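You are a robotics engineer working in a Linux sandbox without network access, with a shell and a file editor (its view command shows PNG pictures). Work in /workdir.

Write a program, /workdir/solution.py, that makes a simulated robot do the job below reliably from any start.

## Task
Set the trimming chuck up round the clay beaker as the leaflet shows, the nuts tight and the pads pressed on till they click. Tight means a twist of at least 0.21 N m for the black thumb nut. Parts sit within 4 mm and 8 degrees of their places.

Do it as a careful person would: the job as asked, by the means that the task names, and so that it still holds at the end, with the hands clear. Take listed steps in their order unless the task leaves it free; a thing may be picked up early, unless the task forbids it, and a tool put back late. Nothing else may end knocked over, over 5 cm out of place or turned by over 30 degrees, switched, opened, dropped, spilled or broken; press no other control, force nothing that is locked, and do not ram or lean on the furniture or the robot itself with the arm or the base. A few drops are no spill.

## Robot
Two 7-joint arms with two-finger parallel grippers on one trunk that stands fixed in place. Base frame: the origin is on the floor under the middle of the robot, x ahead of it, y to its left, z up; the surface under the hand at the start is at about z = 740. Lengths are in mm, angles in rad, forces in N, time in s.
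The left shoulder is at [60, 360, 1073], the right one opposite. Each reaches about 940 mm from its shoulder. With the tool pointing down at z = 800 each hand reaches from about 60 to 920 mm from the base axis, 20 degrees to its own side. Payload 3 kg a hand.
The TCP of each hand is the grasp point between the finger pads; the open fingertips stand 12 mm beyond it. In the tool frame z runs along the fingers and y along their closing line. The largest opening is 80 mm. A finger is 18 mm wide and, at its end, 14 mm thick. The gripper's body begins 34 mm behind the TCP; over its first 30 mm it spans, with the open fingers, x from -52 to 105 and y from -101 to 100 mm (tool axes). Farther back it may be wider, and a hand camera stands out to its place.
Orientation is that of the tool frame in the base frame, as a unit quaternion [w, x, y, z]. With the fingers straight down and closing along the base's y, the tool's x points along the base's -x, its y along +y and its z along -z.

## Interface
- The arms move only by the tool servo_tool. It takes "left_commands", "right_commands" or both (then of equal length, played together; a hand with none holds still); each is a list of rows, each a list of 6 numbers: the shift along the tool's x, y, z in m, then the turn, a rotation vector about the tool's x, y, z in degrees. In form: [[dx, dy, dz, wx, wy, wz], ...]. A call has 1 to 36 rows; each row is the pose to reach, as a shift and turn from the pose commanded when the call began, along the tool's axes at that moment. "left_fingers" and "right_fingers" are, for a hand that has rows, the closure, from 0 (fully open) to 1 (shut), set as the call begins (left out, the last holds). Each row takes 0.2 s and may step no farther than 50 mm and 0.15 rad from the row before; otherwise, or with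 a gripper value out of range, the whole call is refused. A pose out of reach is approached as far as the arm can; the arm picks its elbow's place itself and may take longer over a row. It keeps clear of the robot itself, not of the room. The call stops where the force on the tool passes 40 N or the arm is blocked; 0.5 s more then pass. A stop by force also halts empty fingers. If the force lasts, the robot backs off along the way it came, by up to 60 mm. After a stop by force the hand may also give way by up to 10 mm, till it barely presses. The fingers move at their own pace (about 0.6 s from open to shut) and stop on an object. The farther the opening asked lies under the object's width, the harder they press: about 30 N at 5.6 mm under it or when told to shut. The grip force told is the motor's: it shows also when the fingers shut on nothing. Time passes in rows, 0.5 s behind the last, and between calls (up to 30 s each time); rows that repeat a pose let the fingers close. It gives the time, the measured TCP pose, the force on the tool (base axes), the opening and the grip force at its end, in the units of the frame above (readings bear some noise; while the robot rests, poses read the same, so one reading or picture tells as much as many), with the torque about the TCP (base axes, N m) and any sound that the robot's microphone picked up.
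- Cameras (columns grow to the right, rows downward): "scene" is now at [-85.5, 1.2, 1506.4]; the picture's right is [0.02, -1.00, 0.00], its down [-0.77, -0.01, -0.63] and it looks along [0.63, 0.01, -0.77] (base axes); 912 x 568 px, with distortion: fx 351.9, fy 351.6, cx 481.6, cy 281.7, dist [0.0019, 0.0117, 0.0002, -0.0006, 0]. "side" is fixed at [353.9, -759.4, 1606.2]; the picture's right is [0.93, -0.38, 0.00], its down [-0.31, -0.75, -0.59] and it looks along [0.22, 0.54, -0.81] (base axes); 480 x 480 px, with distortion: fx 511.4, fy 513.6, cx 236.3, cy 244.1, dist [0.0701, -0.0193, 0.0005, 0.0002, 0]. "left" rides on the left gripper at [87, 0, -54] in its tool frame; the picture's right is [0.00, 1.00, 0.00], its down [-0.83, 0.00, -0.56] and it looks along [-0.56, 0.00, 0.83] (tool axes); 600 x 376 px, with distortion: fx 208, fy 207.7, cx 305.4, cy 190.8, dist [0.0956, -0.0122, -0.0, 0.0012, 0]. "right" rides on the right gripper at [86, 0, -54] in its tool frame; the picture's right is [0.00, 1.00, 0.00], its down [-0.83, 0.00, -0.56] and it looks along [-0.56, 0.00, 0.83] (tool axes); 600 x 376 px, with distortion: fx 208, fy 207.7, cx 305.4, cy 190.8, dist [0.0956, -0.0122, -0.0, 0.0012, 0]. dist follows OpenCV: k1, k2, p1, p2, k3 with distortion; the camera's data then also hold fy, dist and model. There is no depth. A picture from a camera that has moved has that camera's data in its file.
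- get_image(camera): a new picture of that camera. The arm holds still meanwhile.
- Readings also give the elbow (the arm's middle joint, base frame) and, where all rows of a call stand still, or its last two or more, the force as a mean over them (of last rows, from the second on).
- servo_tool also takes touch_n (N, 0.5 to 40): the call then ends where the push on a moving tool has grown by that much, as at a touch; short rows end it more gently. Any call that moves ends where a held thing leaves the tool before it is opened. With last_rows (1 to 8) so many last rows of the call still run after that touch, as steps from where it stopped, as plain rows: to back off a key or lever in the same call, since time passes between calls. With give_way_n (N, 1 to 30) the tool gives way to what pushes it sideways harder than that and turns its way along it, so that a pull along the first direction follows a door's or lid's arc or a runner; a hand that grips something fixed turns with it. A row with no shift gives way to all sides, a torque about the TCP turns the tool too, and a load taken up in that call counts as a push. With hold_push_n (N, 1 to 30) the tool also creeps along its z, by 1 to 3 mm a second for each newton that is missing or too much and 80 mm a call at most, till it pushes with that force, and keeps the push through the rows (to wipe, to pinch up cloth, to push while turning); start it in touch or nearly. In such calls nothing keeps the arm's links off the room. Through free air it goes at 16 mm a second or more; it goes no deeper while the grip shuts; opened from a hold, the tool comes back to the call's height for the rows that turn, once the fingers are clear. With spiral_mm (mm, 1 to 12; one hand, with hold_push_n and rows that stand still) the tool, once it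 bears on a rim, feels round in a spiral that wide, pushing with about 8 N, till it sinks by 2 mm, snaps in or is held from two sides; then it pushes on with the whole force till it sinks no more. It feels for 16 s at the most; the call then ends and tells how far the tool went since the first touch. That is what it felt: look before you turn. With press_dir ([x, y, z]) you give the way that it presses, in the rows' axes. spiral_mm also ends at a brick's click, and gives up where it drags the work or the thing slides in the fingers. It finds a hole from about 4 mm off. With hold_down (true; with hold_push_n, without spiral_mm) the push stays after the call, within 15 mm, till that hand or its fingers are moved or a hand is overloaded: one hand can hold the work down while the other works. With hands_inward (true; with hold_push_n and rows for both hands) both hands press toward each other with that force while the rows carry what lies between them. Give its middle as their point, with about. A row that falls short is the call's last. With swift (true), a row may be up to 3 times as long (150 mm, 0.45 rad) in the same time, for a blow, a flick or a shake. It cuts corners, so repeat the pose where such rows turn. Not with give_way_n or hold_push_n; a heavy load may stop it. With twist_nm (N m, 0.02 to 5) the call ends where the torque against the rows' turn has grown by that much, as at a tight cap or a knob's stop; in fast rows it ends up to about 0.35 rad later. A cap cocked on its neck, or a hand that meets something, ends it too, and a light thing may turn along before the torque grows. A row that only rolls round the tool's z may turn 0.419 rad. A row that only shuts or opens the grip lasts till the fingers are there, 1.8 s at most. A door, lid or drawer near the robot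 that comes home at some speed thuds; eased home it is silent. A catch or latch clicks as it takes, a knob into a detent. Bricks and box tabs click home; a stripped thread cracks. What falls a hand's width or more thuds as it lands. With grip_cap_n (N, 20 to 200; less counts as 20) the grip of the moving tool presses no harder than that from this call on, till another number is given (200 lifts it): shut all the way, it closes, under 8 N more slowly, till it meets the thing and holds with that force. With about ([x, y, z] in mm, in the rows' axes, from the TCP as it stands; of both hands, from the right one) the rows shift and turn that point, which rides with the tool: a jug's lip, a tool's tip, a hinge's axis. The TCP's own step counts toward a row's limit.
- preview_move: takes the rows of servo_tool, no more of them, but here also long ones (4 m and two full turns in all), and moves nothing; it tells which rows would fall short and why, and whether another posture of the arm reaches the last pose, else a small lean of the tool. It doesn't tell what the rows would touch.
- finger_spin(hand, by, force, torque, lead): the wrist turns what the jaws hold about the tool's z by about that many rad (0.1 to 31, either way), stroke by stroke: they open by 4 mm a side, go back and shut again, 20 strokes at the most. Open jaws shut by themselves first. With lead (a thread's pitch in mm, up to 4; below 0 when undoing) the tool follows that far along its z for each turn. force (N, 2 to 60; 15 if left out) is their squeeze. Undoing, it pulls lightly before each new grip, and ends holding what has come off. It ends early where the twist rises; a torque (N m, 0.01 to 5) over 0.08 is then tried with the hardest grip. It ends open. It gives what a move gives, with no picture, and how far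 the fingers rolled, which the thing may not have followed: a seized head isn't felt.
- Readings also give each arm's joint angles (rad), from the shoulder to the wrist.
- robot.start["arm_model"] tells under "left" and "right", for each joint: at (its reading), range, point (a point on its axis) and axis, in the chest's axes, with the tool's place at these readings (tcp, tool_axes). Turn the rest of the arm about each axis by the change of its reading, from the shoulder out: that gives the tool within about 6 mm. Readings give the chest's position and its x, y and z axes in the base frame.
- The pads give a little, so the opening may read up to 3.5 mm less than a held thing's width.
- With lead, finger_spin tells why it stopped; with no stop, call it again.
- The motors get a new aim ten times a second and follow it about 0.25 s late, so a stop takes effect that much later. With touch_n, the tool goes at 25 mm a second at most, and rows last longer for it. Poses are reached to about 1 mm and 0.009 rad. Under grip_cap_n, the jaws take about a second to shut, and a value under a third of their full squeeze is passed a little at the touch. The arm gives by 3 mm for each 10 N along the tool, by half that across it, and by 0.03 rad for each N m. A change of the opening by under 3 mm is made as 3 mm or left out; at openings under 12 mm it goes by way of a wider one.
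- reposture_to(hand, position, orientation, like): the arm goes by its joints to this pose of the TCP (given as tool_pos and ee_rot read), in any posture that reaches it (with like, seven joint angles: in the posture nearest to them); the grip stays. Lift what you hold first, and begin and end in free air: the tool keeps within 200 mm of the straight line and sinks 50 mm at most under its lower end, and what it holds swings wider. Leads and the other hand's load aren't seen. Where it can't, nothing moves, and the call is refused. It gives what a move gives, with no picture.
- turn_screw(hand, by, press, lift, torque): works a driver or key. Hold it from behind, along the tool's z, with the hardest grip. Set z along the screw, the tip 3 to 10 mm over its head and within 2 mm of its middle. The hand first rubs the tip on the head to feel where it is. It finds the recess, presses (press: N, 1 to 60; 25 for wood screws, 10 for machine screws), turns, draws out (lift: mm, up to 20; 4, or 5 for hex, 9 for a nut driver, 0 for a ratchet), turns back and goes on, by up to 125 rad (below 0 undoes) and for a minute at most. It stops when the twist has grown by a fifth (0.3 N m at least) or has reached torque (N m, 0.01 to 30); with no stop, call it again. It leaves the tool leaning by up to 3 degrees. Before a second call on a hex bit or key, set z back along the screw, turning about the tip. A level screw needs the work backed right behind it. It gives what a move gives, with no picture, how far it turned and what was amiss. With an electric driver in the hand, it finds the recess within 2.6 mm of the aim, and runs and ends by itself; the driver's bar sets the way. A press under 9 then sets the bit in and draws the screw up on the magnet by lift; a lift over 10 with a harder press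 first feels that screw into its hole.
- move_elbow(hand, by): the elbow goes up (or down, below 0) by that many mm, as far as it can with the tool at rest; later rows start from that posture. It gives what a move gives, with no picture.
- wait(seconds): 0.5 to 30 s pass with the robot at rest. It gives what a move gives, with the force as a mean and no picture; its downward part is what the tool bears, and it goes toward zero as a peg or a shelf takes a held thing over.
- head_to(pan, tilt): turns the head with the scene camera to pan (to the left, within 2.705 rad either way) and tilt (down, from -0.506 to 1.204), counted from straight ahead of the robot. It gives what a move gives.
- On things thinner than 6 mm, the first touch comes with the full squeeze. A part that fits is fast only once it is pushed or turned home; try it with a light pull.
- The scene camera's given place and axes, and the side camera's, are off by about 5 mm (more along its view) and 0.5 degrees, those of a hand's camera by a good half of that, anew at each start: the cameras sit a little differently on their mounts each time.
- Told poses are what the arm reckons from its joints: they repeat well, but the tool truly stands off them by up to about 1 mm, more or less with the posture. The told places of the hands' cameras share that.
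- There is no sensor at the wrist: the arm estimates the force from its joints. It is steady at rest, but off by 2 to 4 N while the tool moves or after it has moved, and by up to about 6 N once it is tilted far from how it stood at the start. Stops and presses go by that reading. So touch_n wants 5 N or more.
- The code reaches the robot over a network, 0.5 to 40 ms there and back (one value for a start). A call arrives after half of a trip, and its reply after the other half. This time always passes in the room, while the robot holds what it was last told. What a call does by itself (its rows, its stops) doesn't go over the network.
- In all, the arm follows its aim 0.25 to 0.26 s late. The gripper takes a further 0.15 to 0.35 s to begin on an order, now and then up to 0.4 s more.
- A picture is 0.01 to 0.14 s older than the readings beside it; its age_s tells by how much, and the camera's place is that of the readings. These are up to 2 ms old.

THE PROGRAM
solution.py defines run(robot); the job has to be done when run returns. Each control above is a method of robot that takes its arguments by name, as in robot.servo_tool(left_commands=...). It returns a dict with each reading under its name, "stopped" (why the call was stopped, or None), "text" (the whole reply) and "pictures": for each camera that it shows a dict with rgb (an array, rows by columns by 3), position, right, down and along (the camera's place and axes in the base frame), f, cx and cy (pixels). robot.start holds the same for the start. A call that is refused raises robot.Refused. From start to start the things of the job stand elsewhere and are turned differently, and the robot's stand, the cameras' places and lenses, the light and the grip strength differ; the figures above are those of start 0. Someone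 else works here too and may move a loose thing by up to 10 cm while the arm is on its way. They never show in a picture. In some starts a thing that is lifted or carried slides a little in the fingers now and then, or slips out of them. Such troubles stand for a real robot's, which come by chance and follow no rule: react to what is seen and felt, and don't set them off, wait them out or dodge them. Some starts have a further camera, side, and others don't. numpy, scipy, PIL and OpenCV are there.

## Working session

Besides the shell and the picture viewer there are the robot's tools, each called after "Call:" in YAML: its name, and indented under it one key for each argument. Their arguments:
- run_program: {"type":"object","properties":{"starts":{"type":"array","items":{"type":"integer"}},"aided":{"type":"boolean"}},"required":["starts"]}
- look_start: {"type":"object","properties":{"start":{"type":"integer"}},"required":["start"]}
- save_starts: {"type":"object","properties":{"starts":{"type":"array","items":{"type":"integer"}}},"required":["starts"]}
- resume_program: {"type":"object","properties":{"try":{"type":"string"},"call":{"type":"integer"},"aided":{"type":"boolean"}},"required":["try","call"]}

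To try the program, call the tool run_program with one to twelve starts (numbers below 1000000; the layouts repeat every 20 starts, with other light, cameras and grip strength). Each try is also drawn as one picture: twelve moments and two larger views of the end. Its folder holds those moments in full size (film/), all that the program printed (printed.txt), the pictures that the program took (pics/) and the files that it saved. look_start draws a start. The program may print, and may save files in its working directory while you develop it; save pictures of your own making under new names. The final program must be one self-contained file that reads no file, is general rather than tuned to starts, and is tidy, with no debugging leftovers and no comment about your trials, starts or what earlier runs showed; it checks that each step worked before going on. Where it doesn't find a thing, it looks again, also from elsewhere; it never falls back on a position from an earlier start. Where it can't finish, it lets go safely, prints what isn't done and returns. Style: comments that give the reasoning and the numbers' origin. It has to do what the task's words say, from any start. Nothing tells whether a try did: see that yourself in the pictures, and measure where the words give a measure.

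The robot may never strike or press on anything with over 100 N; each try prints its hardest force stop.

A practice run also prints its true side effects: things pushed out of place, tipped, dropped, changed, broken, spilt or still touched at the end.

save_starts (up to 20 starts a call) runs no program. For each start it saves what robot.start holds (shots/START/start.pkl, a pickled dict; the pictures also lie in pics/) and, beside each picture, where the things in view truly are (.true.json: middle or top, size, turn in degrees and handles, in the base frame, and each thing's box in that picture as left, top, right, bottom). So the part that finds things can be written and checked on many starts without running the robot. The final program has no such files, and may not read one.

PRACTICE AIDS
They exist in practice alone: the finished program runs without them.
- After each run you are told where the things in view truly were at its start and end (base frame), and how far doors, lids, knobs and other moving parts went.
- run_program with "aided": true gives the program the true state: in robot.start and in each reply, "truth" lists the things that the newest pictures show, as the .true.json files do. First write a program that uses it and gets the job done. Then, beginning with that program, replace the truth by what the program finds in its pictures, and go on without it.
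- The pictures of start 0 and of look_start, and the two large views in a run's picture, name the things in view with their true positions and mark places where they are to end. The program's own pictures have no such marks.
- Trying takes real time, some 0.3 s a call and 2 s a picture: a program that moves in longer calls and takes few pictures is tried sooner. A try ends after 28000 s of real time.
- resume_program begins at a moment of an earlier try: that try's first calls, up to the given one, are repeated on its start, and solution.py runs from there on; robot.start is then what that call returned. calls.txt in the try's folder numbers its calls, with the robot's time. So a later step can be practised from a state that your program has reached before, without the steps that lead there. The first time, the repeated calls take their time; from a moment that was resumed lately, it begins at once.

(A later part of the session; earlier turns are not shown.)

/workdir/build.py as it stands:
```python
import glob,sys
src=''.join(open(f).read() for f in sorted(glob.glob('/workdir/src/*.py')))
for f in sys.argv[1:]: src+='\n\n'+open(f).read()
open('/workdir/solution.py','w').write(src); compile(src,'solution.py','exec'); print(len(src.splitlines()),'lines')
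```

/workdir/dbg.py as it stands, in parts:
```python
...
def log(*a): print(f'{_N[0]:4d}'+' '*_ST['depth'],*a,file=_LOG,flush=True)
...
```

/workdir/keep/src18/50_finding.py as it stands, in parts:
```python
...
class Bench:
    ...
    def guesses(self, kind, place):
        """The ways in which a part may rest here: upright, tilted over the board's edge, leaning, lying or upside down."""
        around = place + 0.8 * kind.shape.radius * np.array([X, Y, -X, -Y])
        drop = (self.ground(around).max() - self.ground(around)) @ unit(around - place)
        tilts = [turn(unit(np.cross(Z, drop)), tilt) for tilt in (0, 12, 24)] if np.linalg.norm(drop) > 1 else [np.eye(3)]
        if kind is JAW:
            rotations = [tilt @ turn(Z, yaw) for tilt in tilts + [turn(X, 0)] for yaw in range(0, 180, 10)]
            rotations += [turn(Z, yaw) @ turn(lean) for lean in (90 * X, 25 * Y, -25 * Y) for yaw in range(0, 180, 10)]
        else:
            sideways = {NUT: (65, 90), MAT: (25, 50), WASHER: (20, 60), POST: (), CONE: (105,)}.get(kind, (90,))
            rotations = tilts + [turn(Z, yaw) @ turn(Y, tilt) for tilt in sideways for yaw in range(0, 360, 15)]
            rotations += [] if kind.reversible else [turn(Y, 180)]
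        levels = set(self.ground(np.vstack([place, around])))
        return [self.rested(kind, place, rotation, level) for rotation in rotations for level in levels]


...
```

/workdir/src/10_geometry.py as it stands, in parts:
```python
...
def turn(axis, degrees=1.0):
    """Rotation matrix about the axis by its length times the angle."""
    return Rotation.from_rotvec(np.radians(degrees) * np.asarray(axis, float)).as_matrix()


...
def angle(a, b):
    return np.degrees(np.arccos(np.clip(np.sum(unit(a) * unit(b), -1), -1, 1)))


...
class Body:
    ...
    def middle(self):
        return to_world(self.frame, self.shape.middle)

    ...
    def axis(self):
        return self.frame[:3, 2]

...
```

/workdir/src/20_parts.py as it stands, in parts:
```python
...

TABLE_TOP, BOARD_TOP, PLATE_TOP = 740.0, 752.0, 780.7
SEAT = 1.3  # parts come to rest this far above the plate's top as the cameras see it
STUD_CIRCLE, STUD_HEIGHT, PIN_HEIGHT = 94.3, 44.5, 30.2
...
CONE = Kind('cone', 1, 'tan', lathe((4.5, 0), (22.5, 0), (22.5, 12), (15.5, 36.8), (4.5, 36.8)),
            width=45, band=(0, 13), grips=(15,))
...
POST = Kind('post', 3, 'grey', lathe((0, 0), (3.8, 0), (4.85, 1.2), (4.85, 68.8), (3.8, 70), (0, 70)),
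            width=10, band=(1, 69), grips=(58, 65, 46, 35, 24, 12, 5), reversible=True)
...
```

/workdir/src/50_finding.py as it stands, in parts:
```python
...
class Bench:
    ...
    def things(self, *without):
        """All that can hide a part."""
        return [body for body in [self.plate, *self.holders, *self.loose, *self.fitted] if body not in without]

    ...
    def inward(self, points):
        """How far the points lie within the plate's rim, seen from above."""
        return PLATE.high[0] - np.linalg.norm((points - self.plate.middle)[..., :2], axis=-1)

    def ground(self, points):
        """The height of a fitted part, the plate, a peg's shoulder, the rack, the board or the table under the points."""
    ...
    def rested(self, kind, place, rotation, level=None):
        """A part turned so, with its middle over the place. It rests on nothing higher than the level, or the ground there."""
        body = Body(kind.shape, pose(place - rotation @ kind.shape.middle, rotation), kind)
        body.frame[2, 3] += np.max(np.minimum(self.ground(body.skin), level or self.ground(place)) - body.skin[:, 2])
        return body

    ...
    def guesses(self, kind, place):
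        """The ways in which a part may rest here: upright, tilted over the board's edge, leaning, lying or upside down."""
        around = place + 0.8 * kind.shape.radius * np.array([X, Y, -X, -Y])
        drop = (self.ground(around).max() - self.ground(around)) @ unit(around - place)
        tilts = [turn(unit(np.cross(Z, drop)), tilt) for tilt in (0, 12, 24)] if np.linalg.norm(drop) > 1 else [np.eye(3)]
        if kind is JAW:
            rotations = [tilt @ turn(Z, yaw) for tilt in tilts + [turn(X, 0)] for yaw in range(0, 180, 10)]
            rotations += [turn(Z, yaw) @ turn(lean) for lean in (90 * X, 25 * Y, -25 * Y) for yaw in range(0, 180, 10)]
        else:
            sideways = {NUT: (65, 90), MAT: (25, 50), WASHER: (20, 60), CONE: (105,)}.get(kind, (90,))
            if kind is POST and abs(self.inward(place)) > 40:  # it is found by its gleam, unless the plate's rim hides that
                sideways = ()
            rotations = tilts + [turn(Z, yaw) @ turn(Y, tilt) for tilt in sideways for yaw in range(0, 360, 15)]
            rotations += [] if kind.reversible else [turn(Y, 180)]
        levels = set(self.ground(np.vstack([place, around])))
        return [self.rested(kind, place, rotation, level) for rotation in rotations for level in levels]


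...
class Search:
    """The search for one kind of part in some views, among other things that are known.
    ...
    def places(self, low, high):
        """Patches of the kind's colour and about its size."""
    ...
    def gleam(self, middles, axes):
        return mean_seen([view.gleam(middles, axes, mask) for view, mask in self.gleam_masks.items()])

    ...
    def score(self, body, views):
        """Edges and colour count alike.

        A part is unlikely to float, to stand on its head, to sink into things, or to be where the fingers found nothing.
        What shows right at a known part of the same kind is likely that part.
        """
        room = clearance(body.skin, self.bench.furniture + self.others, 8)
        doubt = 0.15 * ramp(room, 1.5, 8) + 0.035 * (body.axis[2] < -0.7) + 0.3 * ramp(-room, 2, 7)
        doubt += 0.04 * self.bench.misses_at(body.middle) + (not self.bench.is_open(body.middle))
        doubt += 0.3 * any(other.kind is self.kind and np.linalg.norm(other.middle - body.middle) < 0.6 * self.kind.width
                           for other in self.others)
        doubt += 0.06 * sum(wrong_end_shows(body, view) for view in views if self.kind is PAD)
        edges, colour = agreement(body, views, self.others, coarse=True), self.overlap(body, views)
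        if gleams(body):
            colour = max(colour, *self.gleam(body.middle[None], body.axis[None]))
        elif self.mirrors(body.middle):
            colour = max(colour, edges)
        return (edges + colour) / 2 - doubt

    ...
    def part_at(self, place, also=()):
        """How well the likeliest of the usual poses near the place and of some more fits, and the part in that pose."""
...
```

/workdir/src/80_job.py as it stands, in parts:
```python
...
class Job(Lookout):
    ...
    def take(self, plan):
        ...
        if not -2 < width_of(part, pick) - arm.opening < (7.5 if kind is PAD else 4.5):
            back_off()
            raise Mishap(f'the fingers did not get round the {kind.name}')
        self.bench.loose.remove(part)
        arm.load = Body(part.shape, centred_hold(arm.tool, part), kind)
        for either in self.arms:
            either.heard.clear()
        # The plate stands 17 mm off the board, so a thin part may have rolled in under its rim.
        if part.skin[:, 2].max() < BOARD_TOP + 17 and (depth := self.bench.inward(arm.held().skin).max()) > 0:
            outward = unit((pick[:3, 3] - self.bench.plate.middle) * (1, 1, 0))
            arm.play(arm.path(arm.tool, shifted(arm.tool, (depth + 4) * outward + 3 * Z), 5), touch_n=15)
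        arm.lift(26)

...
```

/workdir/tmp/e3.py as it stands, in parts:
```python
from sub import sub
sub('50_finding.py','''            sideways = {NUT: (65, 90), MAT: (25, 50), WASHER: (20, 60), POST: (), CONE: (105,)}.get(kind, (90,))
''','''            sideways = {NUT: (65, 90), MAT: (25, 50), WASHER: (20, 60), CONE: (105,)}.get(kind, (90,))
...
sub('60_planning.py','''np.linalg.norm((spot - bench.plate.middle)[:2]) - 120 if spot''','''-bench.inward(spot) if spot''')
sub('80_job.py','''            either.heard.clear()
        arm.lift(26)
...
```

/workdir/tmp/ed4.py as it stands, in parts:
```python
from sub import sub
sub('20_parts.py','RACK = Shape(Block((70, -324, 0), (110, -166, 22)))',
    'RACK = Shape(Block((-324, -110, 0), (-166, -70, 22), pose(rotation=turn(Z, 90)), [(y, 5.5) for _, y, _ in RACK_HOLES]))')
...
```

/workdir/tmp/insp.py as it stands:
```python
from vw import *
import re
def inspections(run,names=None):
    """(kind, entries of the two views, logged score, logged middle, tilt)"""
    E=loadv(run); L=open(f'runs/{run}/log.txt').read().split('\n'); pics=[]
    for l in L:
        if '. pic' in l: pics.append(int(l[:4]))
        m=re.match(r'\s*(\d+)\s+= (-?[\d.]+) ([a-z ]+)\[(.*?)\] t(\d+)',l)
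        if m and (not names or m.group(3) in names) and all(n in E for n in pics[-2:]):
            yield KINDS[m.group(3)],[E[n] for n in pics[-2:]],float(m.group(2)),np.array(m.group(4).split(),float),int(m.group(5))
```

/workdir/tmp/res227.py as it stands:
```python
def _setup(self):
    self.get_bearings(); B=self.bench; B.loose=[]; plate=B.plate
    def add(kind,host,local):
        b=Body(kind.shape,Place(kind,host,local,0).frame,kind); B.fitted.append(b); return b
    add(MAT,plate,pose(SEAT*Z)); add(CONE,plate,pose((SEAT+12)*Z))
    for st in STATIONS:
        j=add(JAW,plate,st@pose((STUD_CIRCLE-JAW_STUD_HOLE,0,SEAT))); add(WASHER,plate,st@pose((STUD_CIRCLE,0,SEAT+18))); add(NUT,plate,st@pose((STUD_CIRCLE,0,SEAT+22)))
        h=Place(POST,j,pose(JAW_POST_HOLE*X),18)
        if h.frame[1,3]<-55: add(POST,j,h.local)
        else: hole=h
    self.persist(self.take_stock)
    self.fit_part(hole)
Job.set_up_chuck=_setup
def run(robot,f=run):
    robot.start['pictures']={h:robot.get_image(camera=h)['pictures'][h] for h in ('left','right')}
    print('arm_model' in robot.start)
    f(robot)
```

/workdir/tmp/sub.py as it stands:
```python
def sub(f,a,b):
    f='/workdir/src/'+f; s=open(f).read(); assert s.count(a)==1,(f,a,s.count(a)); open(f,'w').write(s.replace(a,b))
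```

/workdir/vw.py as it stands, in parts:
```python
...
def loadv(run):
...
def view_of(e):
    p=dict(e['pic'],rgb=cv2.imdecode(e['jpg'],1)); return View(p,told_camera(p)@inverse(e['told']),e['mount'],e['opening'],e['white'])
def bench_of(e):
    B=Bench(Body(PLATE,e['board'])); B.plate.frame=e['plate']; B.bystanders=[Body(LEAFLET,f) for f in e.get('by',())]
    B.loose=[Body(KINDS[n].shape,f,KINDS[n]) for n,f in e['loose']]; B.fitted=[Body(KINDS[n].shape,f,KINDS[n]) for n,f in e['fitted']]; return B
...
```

```bash
cd /workdir && for s in keep/src17 keep/src18; do echo $s; SRC=$s K=post ./py tmp/reinsp.py 035_start205 035_start207 035_start210 035_start213 035_start215 035_start218; done; W=150 sh lg 035_start207 1010 1085 | cut -c1-140
```

```text
keep/src17
start205 1168 post 0.41>0.26 [495.9  12.6 817. ] [ -7.4 -29.6 -18.8] t1>73 
start207 1019 post 0.47>0.32 [748.4 -86.2 826. ] [ -5.3   0.9 -23.1] t27>75 
start207 1057 post 0.44>0.56 [ 805.  -318.8  787. ] [ 0.1 -0.1 -0. ] t0>0 (array([ 0., -1.,  0.]), 0)
start207 1167 post 0.41>0.30 [ 691.2 -110.8  816.3] [ -0.7 -31.1  -5.2] t0>136 
start210 1033 post 0.41>0.41 [706.6  25.4 817. ] [ -2.5 -23.  -20.5] t0>66 
start215 1019 post 0.46>0.24 [595.5 -51.4 821.3] [-28.3  27.4 -26.3] t30>114 
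start218 2363 post 0.68>0.34 [552.8 123.9 828. ] [ -8.2 -12.1   7.4] t23>15 (array([0., 0., 0.]), 23)
61 inspections 1.6s each, mean change -0.017
keep/src18
start205 1168 post 0.41>0.26 [495.9  12.6 817. ] [ -7.4 -29.6 -18.8] t1>73 
start207 1019 post 0.47>0.32 [748.4 -86.2 826. ] [ -5.3   0.9 -23.1] t27>75 
start207 1057 post 0.44>0.28 [ 805.  -318.8  787. ] [-14.5  -0.4  22. ] t0>0 (array([ 0., -1.,  0.]), 0)
start207 1068 post 0.52>0.22 [ 805.1 -319.3  787. ] [ 0.  0. -0.] t0>0 (array([-0., -1.,  0.]), 0)
start207 1167 post 0.41>0.30 [ 691.2 -110.8  816.3] [ -0.7 -31.1  -5.2] t0>136 
start210 1033 post 0.41>0.41 [706.6  25.4 817. ] [ -2.5 -23.  -20.5] t0>66 
start215 1019 post 0.46>0.24 [595.5 -51.4 821.3] [-28.3  27.4 -26.3] t30>114 
start218 2363 post 0.68>0.34 [552.8 123.9 828. ] [ -8.2 -12.1   7.4] t23>15 (array([0., 0., 0.]), 23)
61 inspections 1.6s each, mean change -0.026
1010   = False
1010  > confirm right post@[756.6 -75.7 782.1] False
1012   > inspect post[755.3 -74.2 816.3] t0 post[754.9 -73.7 819.7] t1 post[755.  -73.7 823.2] t0 post[755.1 -74.  826.7] t0 post[755.3 -74.
1019    = 0.47 post[748.4 -86.2 826. ] t27 0.25@781 0.23@785 0.21@788 0.19@792
1019   !! Mishap('the post is not plainly in its place')
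1019  !! Mishap('the post is not plainly in its place')
1019 > take_stock
1019  = True
1019 > move_toward post@[755.1 -74.1 781.2]
1019  > take right post at [748.4 -86.2 826. ] cost 1.4 lean 27 b 0 open 23.70888724467872 to [755.1 -74.1 781.2]
1023   last look 0.17 post[748.1 -86.9 826. ] t27
1023   > inspect post[748.4 -86.2 826. ] t27
1030    = 0.27 post[748.4 -86.2 826. ] t27
1030   !! Mishap('the post is not where it was')
1030  !! Mishap('the post is not where it was')
1030 > take_stock
1049  > inspect post[ 804.9 -318.1  786.5] t0
1057   = 0.44 post[ 805.  -318.8  787. ] t0
1057  = True
1057 > move_toward post@[755.4 -74.1 781.3]
1057  > take right post at [ 805.2 -318.9  787. ] cost 0.4 lean 0 b 0 open 22.0 to [755.4 -74.1 781.3]
1061   last look 0.41 post[ 804.4 -318.6  787. ] t0
1061   > inspect post[ 805.2 -318.9  787. ] t0
1068    = 0.52 post[ 805.1 -319.3  787. ] t0
1076  > put right post@[755.4 -74.1 781.3] 
```

```bash
cd /workdir && cat > tmp/rim.py <<'E'
from vw import *
import re
for run in sum((sorted(glob.glob(f'runs/{p}*')) for p in sys.argv[1:]),[]):
    run=run[5:]; E=None; pics=[]
    for l in open(f'runs/{run}/log.txt'):
        if '. pic' in l: pics.append(int(l[:4]))
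        elif re.match(r'\s*\d+\s+[>=!]',l):
            if '> inspect post' in l and len(pics)>=5 and (pics[0]>200 or run.startswith('038')):
                E=E or loadv(run); es=[E[n] for n in pics if n in E]; V=[view_of(e) for e in es]; B=bench_of(es[-1])
                S=Search(B,POST,V,B.things(),0); c=B.board[:2,3]; out=[]
                for p in itertools.islice(S.places(c+(-225,-520),c+(200,560)),5):
                    if abs(B.inward(p))<=40:
                        s,b=S.part_at(p); out.append(f'{s:.2f}{b.middle.round()}t{angle(b.axis,Z):.0f}'+('*UNDER' if b.middle[2]<760 and B.inward(b.skin).max()>0 else ''))
                print(run[-3:],pics[-1],l.split('inspect')[1].strip(),out,flush=True)
            pics=[]
E
timeout 560 ./py tmp/rim.py 038 035
```

```text
227 131 post[ 659.7 -173.3  756.8] t90 ['0.46[ 660. -174.  757.]t90*UNDER']
165 1027 post[539.3 -51.1 794.9] t80 []
165 1113 post[541.9 -84.  787. ] t90 []
169 1144 post[564.3   5.8 800.1] t74 []
202 980 post[ 739.1 -106.1  757. ] t90 []
202 1057 post[ 556.3 -178.3  757. ] t90 []
202 1395 post[673.8 -28.8 787. ] t90 []
205 1193 post[640.  145.8 757. ] t90 []
207 1049 post[ 804.9 -318.1  786.5] t0 ['0.54[750.  85. 757.]t90']
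207 1122 post[749.9  84.7 757. ] t90 ['0.53[750.  85. 757.]t90']
207 1186 post[ 794.2 -323.9  798.5] t25 []
207 1318 post[592.6  42.  757. ] t90 []
207 1404 post[564.7  52.8 757. ] t90 []
210 1058 post[649.1   8.9 825.2] t37 []
210 1085 post[705.8  -1.5 799.8] t66 []
210 1183 post[648.9   8.4 823.9] t37 ['0.38[551.  46. 757.]t90*UNDER']
210 1208 post[711.7 -63.8 787. ] t90 ['0.58[712. -64. 787.]t90']
210 1422 post[ 738.7 -119.   757. ] t90 []
210 1499 post[ 861.2 -109.8  745. ] t90 []
213 1007 post[ 641.8 -229.9  757. ] t90 ['0.57[ 642. -230.  757.]t90']
213 1107 post[ 641.6 -229.2  757. ] t90 ['0.56[ 642. -229.  757.]t90', '0.33[ 571. -180.  757.]t90*UNDER']
215 1055 post[ 695.3 -325.2  800.3] t22 ['0.36[ 592. -173.  757.]t90*UNDER']
215 1089 post[ 637.8 -100.8  792.8] t74 ['0.21[ 552. -174.  786.]t141', '0.26[ 534. -144.  757.]t90*UNDER']
216 1451 post[ 655.8 -319.5  786.8] t1 ['0.38[ 543. -183.  757.]t90*UNDER']
218 1943 post[ 722.5 -112.3  751.6] t78 []
```

```bash
cd /workdir && cat > tmp/e4.py <<'E'
from sub import sub
sub('50_finding.py','''            colour = max(colour, *self.gleam(body.middle[None], body.axis[None]))
''','''            colour = max(colour, *self.gleam(body.middle[None], body.axis[None]))
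            # The shadow under the plate's rim is a grey streak too. A post there has to stick out by a finger's width.
            doubt += 0.2 * (body.middle[2] < PLATE_UNDERSIDE and self.bench.inward(body.skin).min() > -18)
''')
sub('20_parts.py','''TABLE_TOP, BOARD_TOP, PLATE_TOP = 740.0, 752.0, 780.7
''','''TABLE_TOP, BOARD_TOP, PLATE_UNDERSIDE, PLATE_TOP = 740.0, 752.0, 769.3, 780.7
''')
sub('80_job.py','''< BOARD_TOP + 17 and''','''< PLATE_UNDERSIDE and''')
E
./py tmp/e4.py && timeout 560 ./py tmp/rim.py 038 035_start210 035_start213 035_start215 035_start216 032 | grep -v "\[\]"
```

```text
227 131 post[ 659.7 -173.3  756.8] t90 ['0.46[ 660. -174.  757.]t90*UNDER']
210 1183 post[648.9   8.4 823.9] t37 ['0.17[472. -22. 786.]t20']
210 1208 post[711.7 -63.8 787. ] t90 ['0.58[712. -64. 787.]t90']
213 1007 post[ 641.8 -229.9  757. ] t90 ['0.57[ 642. -230.  757.]t90']
213 1107 post[ 641.6 -229.2  757. ] t90 ['0.56[ 642. -229.  757.]t90', '0.30[ 569. -189.  787.]t90']
215 1055 post[ 695.3 -325.2  800.3] t22 ['0.31[ 552. -176.  787.]t90']
215 1089 post[ 637.8 -100.8  792.8] t74 ['0.22[ 577. -187.  757.]t90*UNDER', '0.21[ 553. -174.  787.]t142']
216 1451 post[ 655.8 -319.5  786.8] t1 ['0.34[ 515. -192.  787.]t8']
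160 1030 post[ 655.6 -375.6  786.2] t0 ['0.31[ 502. -175.  787.]t90', '0.32[ 502. -175.  787.]t90']
161 988 post[ 801.9 -164.8  787.4] t1 ['0.32[665. -89. 787.]t8']
161 1096 post[710.3  -2.  801.5] t64 ['0.27[654. -75. 787.]t90', '0.22[640. -61. 787.]t90']
163 1065 post[ 659.5 -129.3  757. ] t90 ['0.61[ 660. -129.  757.]t90']
166 1465 post[656.5 108.9 757. ] t90 ['0.51[658. 105. 757.]t90']
172 1706 post[ 605.  -270.2  787. ] t1 ['0.15[350. -37. 787.]t1']
```

```bash
cd /workdir && cat > tmp/e5.py <<'E'
from sub import sub
sub('50_finding.py','''WASHER: (20, 60), CONE: (105,)}.get(kind, (90,))
            if kind is POST and abs(self.inward(place)) > 40:  # it is found by its gleam, unless the plate's rim hides that
                sideways = ()
''','''WASHER: (20, 60), POST: (), CONE: (105,)}.get(kind, (90,))
''')
sub('50_finding.py','''        levels = set(self.ground(np.vstack([place, around])))
        return [self.rested(kind, place, rotation, level) for rotation in rotations for level in levels]
''','''        rests = list(itertools.product(rotations, set(self.ground(np.vstack([place, around])))))
        if kind is POST and abs(self.inward(place)) < 40:  # a lying post is found by its gleam, unless the plate hides that
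            rests += [(turn(Z, yaw) @ turn(Y, 90), BOARD_TOP) for yaw in range(0, 180, 15)]
        return [self.rested(kind, place, rotation, level) for rotation, level in rests]
''')
E
./py tmp/e5.py && timeout 560 ./py tmp/rim.py 038 035_start210 035_start213 035_start215 035_start216 032_start160 032_start161 | grep -v "\[\]"; ./py build.py dbg.py tmp/res227.py; diff -r keep/src18 src
```

```text
227 131 post[ 659.7 -173.3  756.8] t90 ['0.46[ 660. -174.  757.]t90*UNDER']
210 1183 post[648.9   8.4 823.9] t37 ['0.20[552.  51. 757.]t90*UNDER']
210 1208 post[711.7 -63.8 787. ] t90 ['0.58[712. -64. 787.]t90']
213 1007 post[ 641.8 -229.9  757. ] t90 ['0.56[ 642. -230.  757.]t90']
213 1107 post[ 641.6 -229.2  757. ] t90 ['0.56[ 642. -229.  757.]t90', '0.30[ 569. -189.  787.]t90']
215 1055 post[ 695.3 -325.2  800.3] t22 ['0.31[ 552. -176.  787.]t90']
215 1089 post[ 637.8 -100.8  792.8] t74 ['0.21[ 552. -174.  786.]t141', '0.21[ 553. -174.  787.]t142']
216 1451 post[ 655.8 -319.5  786.8] t1 ['0.34[ 515. -192.  787.]t8']
160 1030 post[ 655.6 -375.6  786.2] t0 ['0.31[ 502. -175.  787.]t90', '0.32[ 537. -167.  834.]t15']
161 988 post[ 801.9 -164.8  787.4] t1 ['0.32[665. -89. 787.]t8']
161 1096 post[710.3  -2.  801.5] t64 ['0.27[654. -75. 787.]t90', '0.22[640. -61. 787.]t90']
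2321 lines
diff -r keep/src18/20_parts.py src/20_parts.py
8c8
< TABLE_TOP, BOARD_TOP, PLATE_TOP = 740.0, 752.0, 780.7
---
> TABLE_TOP, BOARD_TOP, PLATE_UNDERSIDE, PLATE_TOP = 740.0, 752.0, 769.3, 780.7
diff -r keep/src18/50_finding.py src/50_finding.py
160a161,164
>     def inward(self, points):
>         """How far the points lie within the plate's rim, seen from above."""
>         return PLATE.high[0] - np.linalg.norm((points - self.plate.middle)[..., :2], axis=-1)
> 
164c168
<         on_plate = np.linalg.norm((points - self.plate.middle)[..., :2], axis=-1) < 120
---
>         on_plate = self.inward(points) > 0
207,208c211,214
<         levels = set(self.ground(np.vstack([place, around])))
<         return [self.rested(kind, place, rotation, level) for rotation in rotations for level in levels]
---
>         rests = list(itertools.product(rotations, set(self.ground(np.vstack([place, around])))))
>         if kind is POST and abs(self.inward(place)) < 40:  # a lying post is found by its gleam, unless the plate hides that
>             rests += [(turn(Z, yaw) @ turn(Y, 90), BOARD_TOP) for yaw in range(0, 180, 15)]
>         return [self.rested(kind, place, rotation, level) for rotation, level in rests]
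355a362,363
>             # The shadow under the plate's rim is a grey streak too. A post there has to stick out by a finger's width.
>             doubt += 0.2 * (body.middle[2] < PLATE_UNDERSIDE and self.bench.inward(body.skin).min() > -18)
diff -r keep/src18/60_planning.py src/60_planning.py
141c141
<         to_plate = np.linalg.norm((spot - bench.plate.middle)[:2]) - 120 if spot[2] < BOARD_TOP + 1 else np.inf
---
>         to_plate = -bench.inward(spot) if spot[2] < BOARD_TOP + 1 else np.inf
diff -r keep/src18/80_job.py src/80_job.py
202a203,206
>         # The plate stands 17 mm off the board, so a thin part may have rolled in under its rim.
>         if part.skin[:, 2].max() < PLATE_UNDERSIDE and (depth := self.bench.inward(arm.held().skin).max()) > 0:
>             outward = unit((pick[:3, 3] - self.bench.plate.middle) * (1, 1, 0))
>             arm.play(arm.path(arm.tool, shifted(arm.tool, (depth + 4) * outward + 3 * Z), 5), touch_n=15)
```

Call:
resume_program:
  try: "036_start227"
  call: 1003

```text
start 227: the program ran to its end; ended at 2411 s after 271 calls; force stops 0; side effects: none; picture: runs/039_start227/film.png
truly, at the start (base frame, mm): chuck plate middle [715.0, -75.0, 789.0], turned -90.0 degrees; chuck jaw middle [837.0, 130.0, 761.0], turned 120.0 degrees; nylon washer middle [730.0, -245.0, 766.0], turned -90.0 degrees; steel chuck post middle [805.0, -265.0, 787.0], turned -90.0 degrees; chuck jaw middle [687.0, 340.0, 749.0], turned -174.0 degrees; nylon washer middle [730.0, -295.0, 766.0], turned -90.0 degrees; steel chuck post middle [805.0, -320.0, 787.0], turned -90.0 degrees; chuck jaw middle [554.0, 280.0, 761.0], turned -9.0 degrees; nylon washer middle [730.0, -345.0, 766.0], turned -90.0 degrees; steel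 chuck post middle [805.0, -375.0, 787.0], turned -90.0 degrees; cork mat middle [585.0, 105.0, 758.0], turned -90.0 degrees; wooden centring cone middle [658.0, 151.0, 771.0], turned 111.0 degrees; upturned clay beaker middle [809.0, 363.0, 769.0], turned 3.0 degrees; brass trimming spinner middle [570.0, 10.0, 762.0], turned -90.0 degrees; black thumb nut middle [619.0, -236.0, 760.0], turned 90.0 degrees; rubber pad middle [640.0, -284.0, 765.0], turned -114.0 degrees
truly, at the end (base frame, mm): chuck plate middle [714.0, -75.0, 789.0], turned -91.0 degrees; chuck jaw middle [680.0, -13.0, 791.0], turned 119.0 degrees; nylon washer middle [668.0, 7.0, 802.0], turned -91.0 degrees; steel chuck post middle [757.0, -75.0, 817.0], turned -91.0 degrees; chuck jaw middle [678.0, -137.0, 791.0], turned -120.0 degrees; nylon washer middle [809.0, -76.0, 802.0], turned -61.0 degrees; steel chuck post middle [693.0, -112.0, 817.0], turned -76.0 degrees; chuck jaw middle [786.0, -75.0, 791.0], turned -1.0 degrees; nylon washer middle [667.0, -156.0, 802.0], turned -61.0 degrees; steel chuck post middle [694.0, -38.0, 817.0], turned -179.0 degrees; cork mat middle [715.0, -75.0, 788.0], turned -77.0 degrees; wooden centring cone middle [715.0, -75.0, 813.0], turned 110.0 degrees; upturned clay beaker middle [809.0, 363.0, 769.0], turned 3.0 degrees; brass trimming spinner middle [570.0, 10.0, 762.0], turned -90.0 degrees; black thumb nut middle [666.0, -156.0, 812.0], turned 59.0 degrees; rubber pad middle [640.0, -284.0, 765.0], turned -114.0 degrees
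True
Trying again: the post slipped out of the fingers.
Trying again: the post slipped out of the fingers.
The chuck is set up.
calls [269, 60] cpu 334
```

```bash
cd /workdir && W=170 sh lg 039_start227 50 271 | cut -c1-140; grep -n -B7 -A1 "left the tool" runs/039_start227/log.txt | cut -c1-200
```

```text
  58   = 0.79 spinner[570.2   9.8 761.7] t0
  58  > inspect pad[ 639.7 -283.6  765.5] t0
  66   = 0.77 pad[ 640.  -284.2  765.1] t0
  66  > inspect pad[ 620.  -373.5  764.8] t0
  74   = 0.81 pad[ 620.5 -374.   765.1] t0
  74  > inspect post[ 724.8 -349.7  799.2] t6
  81   = 0.18 post[ 724.8 -349.7  799.2] t6
  81  > inspect pad[ 751.8 -460.9  751.5] t91
  88   = 0.81 pad[ 752.3 -461.5  751. ] t91
 102  > inspect post[ 658.5 -170.9  756.9] t90
 112   = 0.52 post[ 661.1 -175.1  756.9] t90
 112  = True
 112 > move_toward post@[693.3 -38.1 781.7]
 112  > take left post at [ 661.1 -175.1  756.9] cost 1.4 lean 10 b 100 open 22.0 to [554.3  95.8 756.8]
 121   last look 0.06 post[ 661.1 -175.1  756.9] t90
 121   > inspect post[ 661.1 -175.1  756.9] t90
 133    = 0.53 post[ 662.5 -174.5  757. ] t89
 145  > lay_down left post at [ 662.5 -174.5  757. ] cost 1.4 lean 10 b 100 open 22.0 to [554.3  95.8 756.8]
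 145   > put left post@[554.3  95.8 756.8]
 157    = True
 157   > inspect post[571.8 126.1 756.8] t90
 163    = 0.57 post[571.5 124.7 756.8] t90
 163 > move_toward post@[693.9 -37.  781.5]
 163  > take left post at [571.5 124.7 756.8] cost 13.4 lean 45 b 45 open 22.0 to [693.9 -37.  781.5]
 167   last look 0.54 post[572.5 125.  756.8] t90
 172  > put left post@[693.9 -37.  781.5] 
 174   . wait r 0 t2210 [ 380.3 -579.7 1049.4] F [ 0.7 -1.   0.3] Tz0.20 w80.0 y0.34 {'seconds': 1.5} 
 174   !! Slipped('the post slipped out of the fingers')
 174  !! Slipped('the post slipped out of the fingers')
 174 > take_stock
 194  > inspect post[570.8 127.9 757. ] t90
 202   = 0.57 post[573.6 125.  756.8] t90
 202  = True
 202 > move_toward post@[693.1 -38.  781.6]
 202  > take left post at [573.6 125.  756.8] cost 12.4 lean 50 b 40 open 22.0 to [693.1 -38.  781.6]
 206   last look 0.53 post[574.2 125.  756.8] t90
 212   . wait r 0 t2297 [ 381.6 -580.3 1048.9] F [-0.3  1.   1.5] Tz0.10 w80.0 y0.23 {'seconds': 1.5} 
 212   !! Slipped('the post slipped out of the fingers')
 212  !! Slipped('the post slipped out of the fingers')
 213 > take_stock
 235  > inspect post[569.6 126.1 757. ] t90
 243   = 0.59 post[572.5 123.6 756.8] t90
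 243  = True
 243 > move_toward post@[693.8 -37.9 781.5]
 243  > take left post at [572.5 123.6 756.8] cost 11.8 lean 50 b 40 open 22.0 to [693.8 -37.9 781.5]
 247   last look 0.55 post[573.4 123.4 756.8] t90
 252  > put left post@[693.8 -37.9 781.5] 
 264   = True
 264  > confirm left post@[693.3 -38.8 780.8] True
 266   = post[693.4 -38.7 815.9] t1 0.69@781 0.56@784 0.54@788 0.54@791
 266  = post[693.4 -38.7 815.9] t1
205- 167   last look 0.54 post[572.5 125.  756.8] t90
206- 168   . servo l 2 t2201 [558.1 102.3 777.8] F [ 1.8  0.4 -0.4] Tz0.27 w21.6 y-121.90  
207- 169   . servo l 3 t2202 [559.5 103.4 767.1] F [1.8 0.  0.3] Tz0.29 w21.6 y-121.90 {'touch_n': 9} 
208- 170   . servo l 2 t2203 [558.5 102.2 766.9] F [ 2.2  0.3 -0.4] Tz0.27 w21.6 y-121.90  
209- 171   . servo l 1 t2204 [558.4 102.3 766.9] F [ 2.1  0.3 -0.5] Tz0.30 w8.8 y-121.90 {'grip_cap_n': 200, 'left_fingers': 1.0} 
210- 172   . servo l 5 t2206 [558.2 102.7 792.9] F [ 3.6 -0.1 -1.4] Tz0.29 w8.8 y-121.88  
211- 172  > put left post@[693.9 -37.  781.5] 
212: 173   . servo l 6 t2208 [558.1 102.2 919.6] F [ 1.7  0.4 -2.7] Tz0.15 w0.0 y-122.02  ['heard: thud', 'stopped in row 6 (left hand): the held thing left the tool; the commanded pose is now the mea
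213- 174   . wait r 0 t2210 [ 380.3 -579.7 1049.4] F [ 0.7 -1.   0.3] Tz0.20 w80.0 y0.34 {'seconds': 1.5} 
--
253- 205   . servo l 2 t2289 [559.8 103.  785.4] F [ 1.1 -0.5  0.3] Tz0.17 w22.5 y-122.52  
254- 206   . pic 48 left
255- 206   last look 0.53 post[574.2 125.  756.8] t90
256- 207   . servo l 2 t2290 [559.  102.3 777.8] F [1.4 0.5 0.5] Tz0.15 w22.5 y-124.19  
257- 208   . servo l 3 t2291 [559.8 103.3 766.6] F [ 1.2 -0.1  0.8] Tz0.25 w22.5 y-124.67 {'touch_n': 9} 
258- 209   . servo l 2 t2292 [559.8 103.4 766.6] F [ 1.4 -0.1  0.5] Tz0.26 w22.5 y-124.49  
259- 210   . servo l 1 t2293 [560.  104.6 766.8] F [ 1.4 -0.1 -0.1] Tz0.23 w8.8 y-124.00 {'grip_cap_n': 200, 'left_fingers': 1.0} 
260: 211   . servo l 5 t2295 [560.  103.6 791.5] F [ 3.   0.1 -2.4] Tz0.29 w0.0 y-124.14  ['stopped in row 5 (left hand): the held thing left the tool; the commanded pose is now the measured one']
261- 212   . wait r 0 t2297 [ 381.6 -580.3 1048.9] F [-0.3  1.   1.5] Tz0.10 w80.0 y0.23 {'seconds': 1.5} 
```

```bash
cd /workdir && ./py build.py && ./py tmp/unused.py | cut -c1-120; awk 'length>130' solution.py; grep -n -E "pickle|truth|log\.txt|[^_]open\(" solution.py; cp -r src keep/src19 && cp solution.py keep/solution19.py
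```

```text
2208 lines
contains default never given margin
set()
130 ['            trials = [mount[:3, :3] @ (a, b, 0) for a in np.arange(-4, 4.1) for b in np.arange(-6, 6.1)]', '      
```

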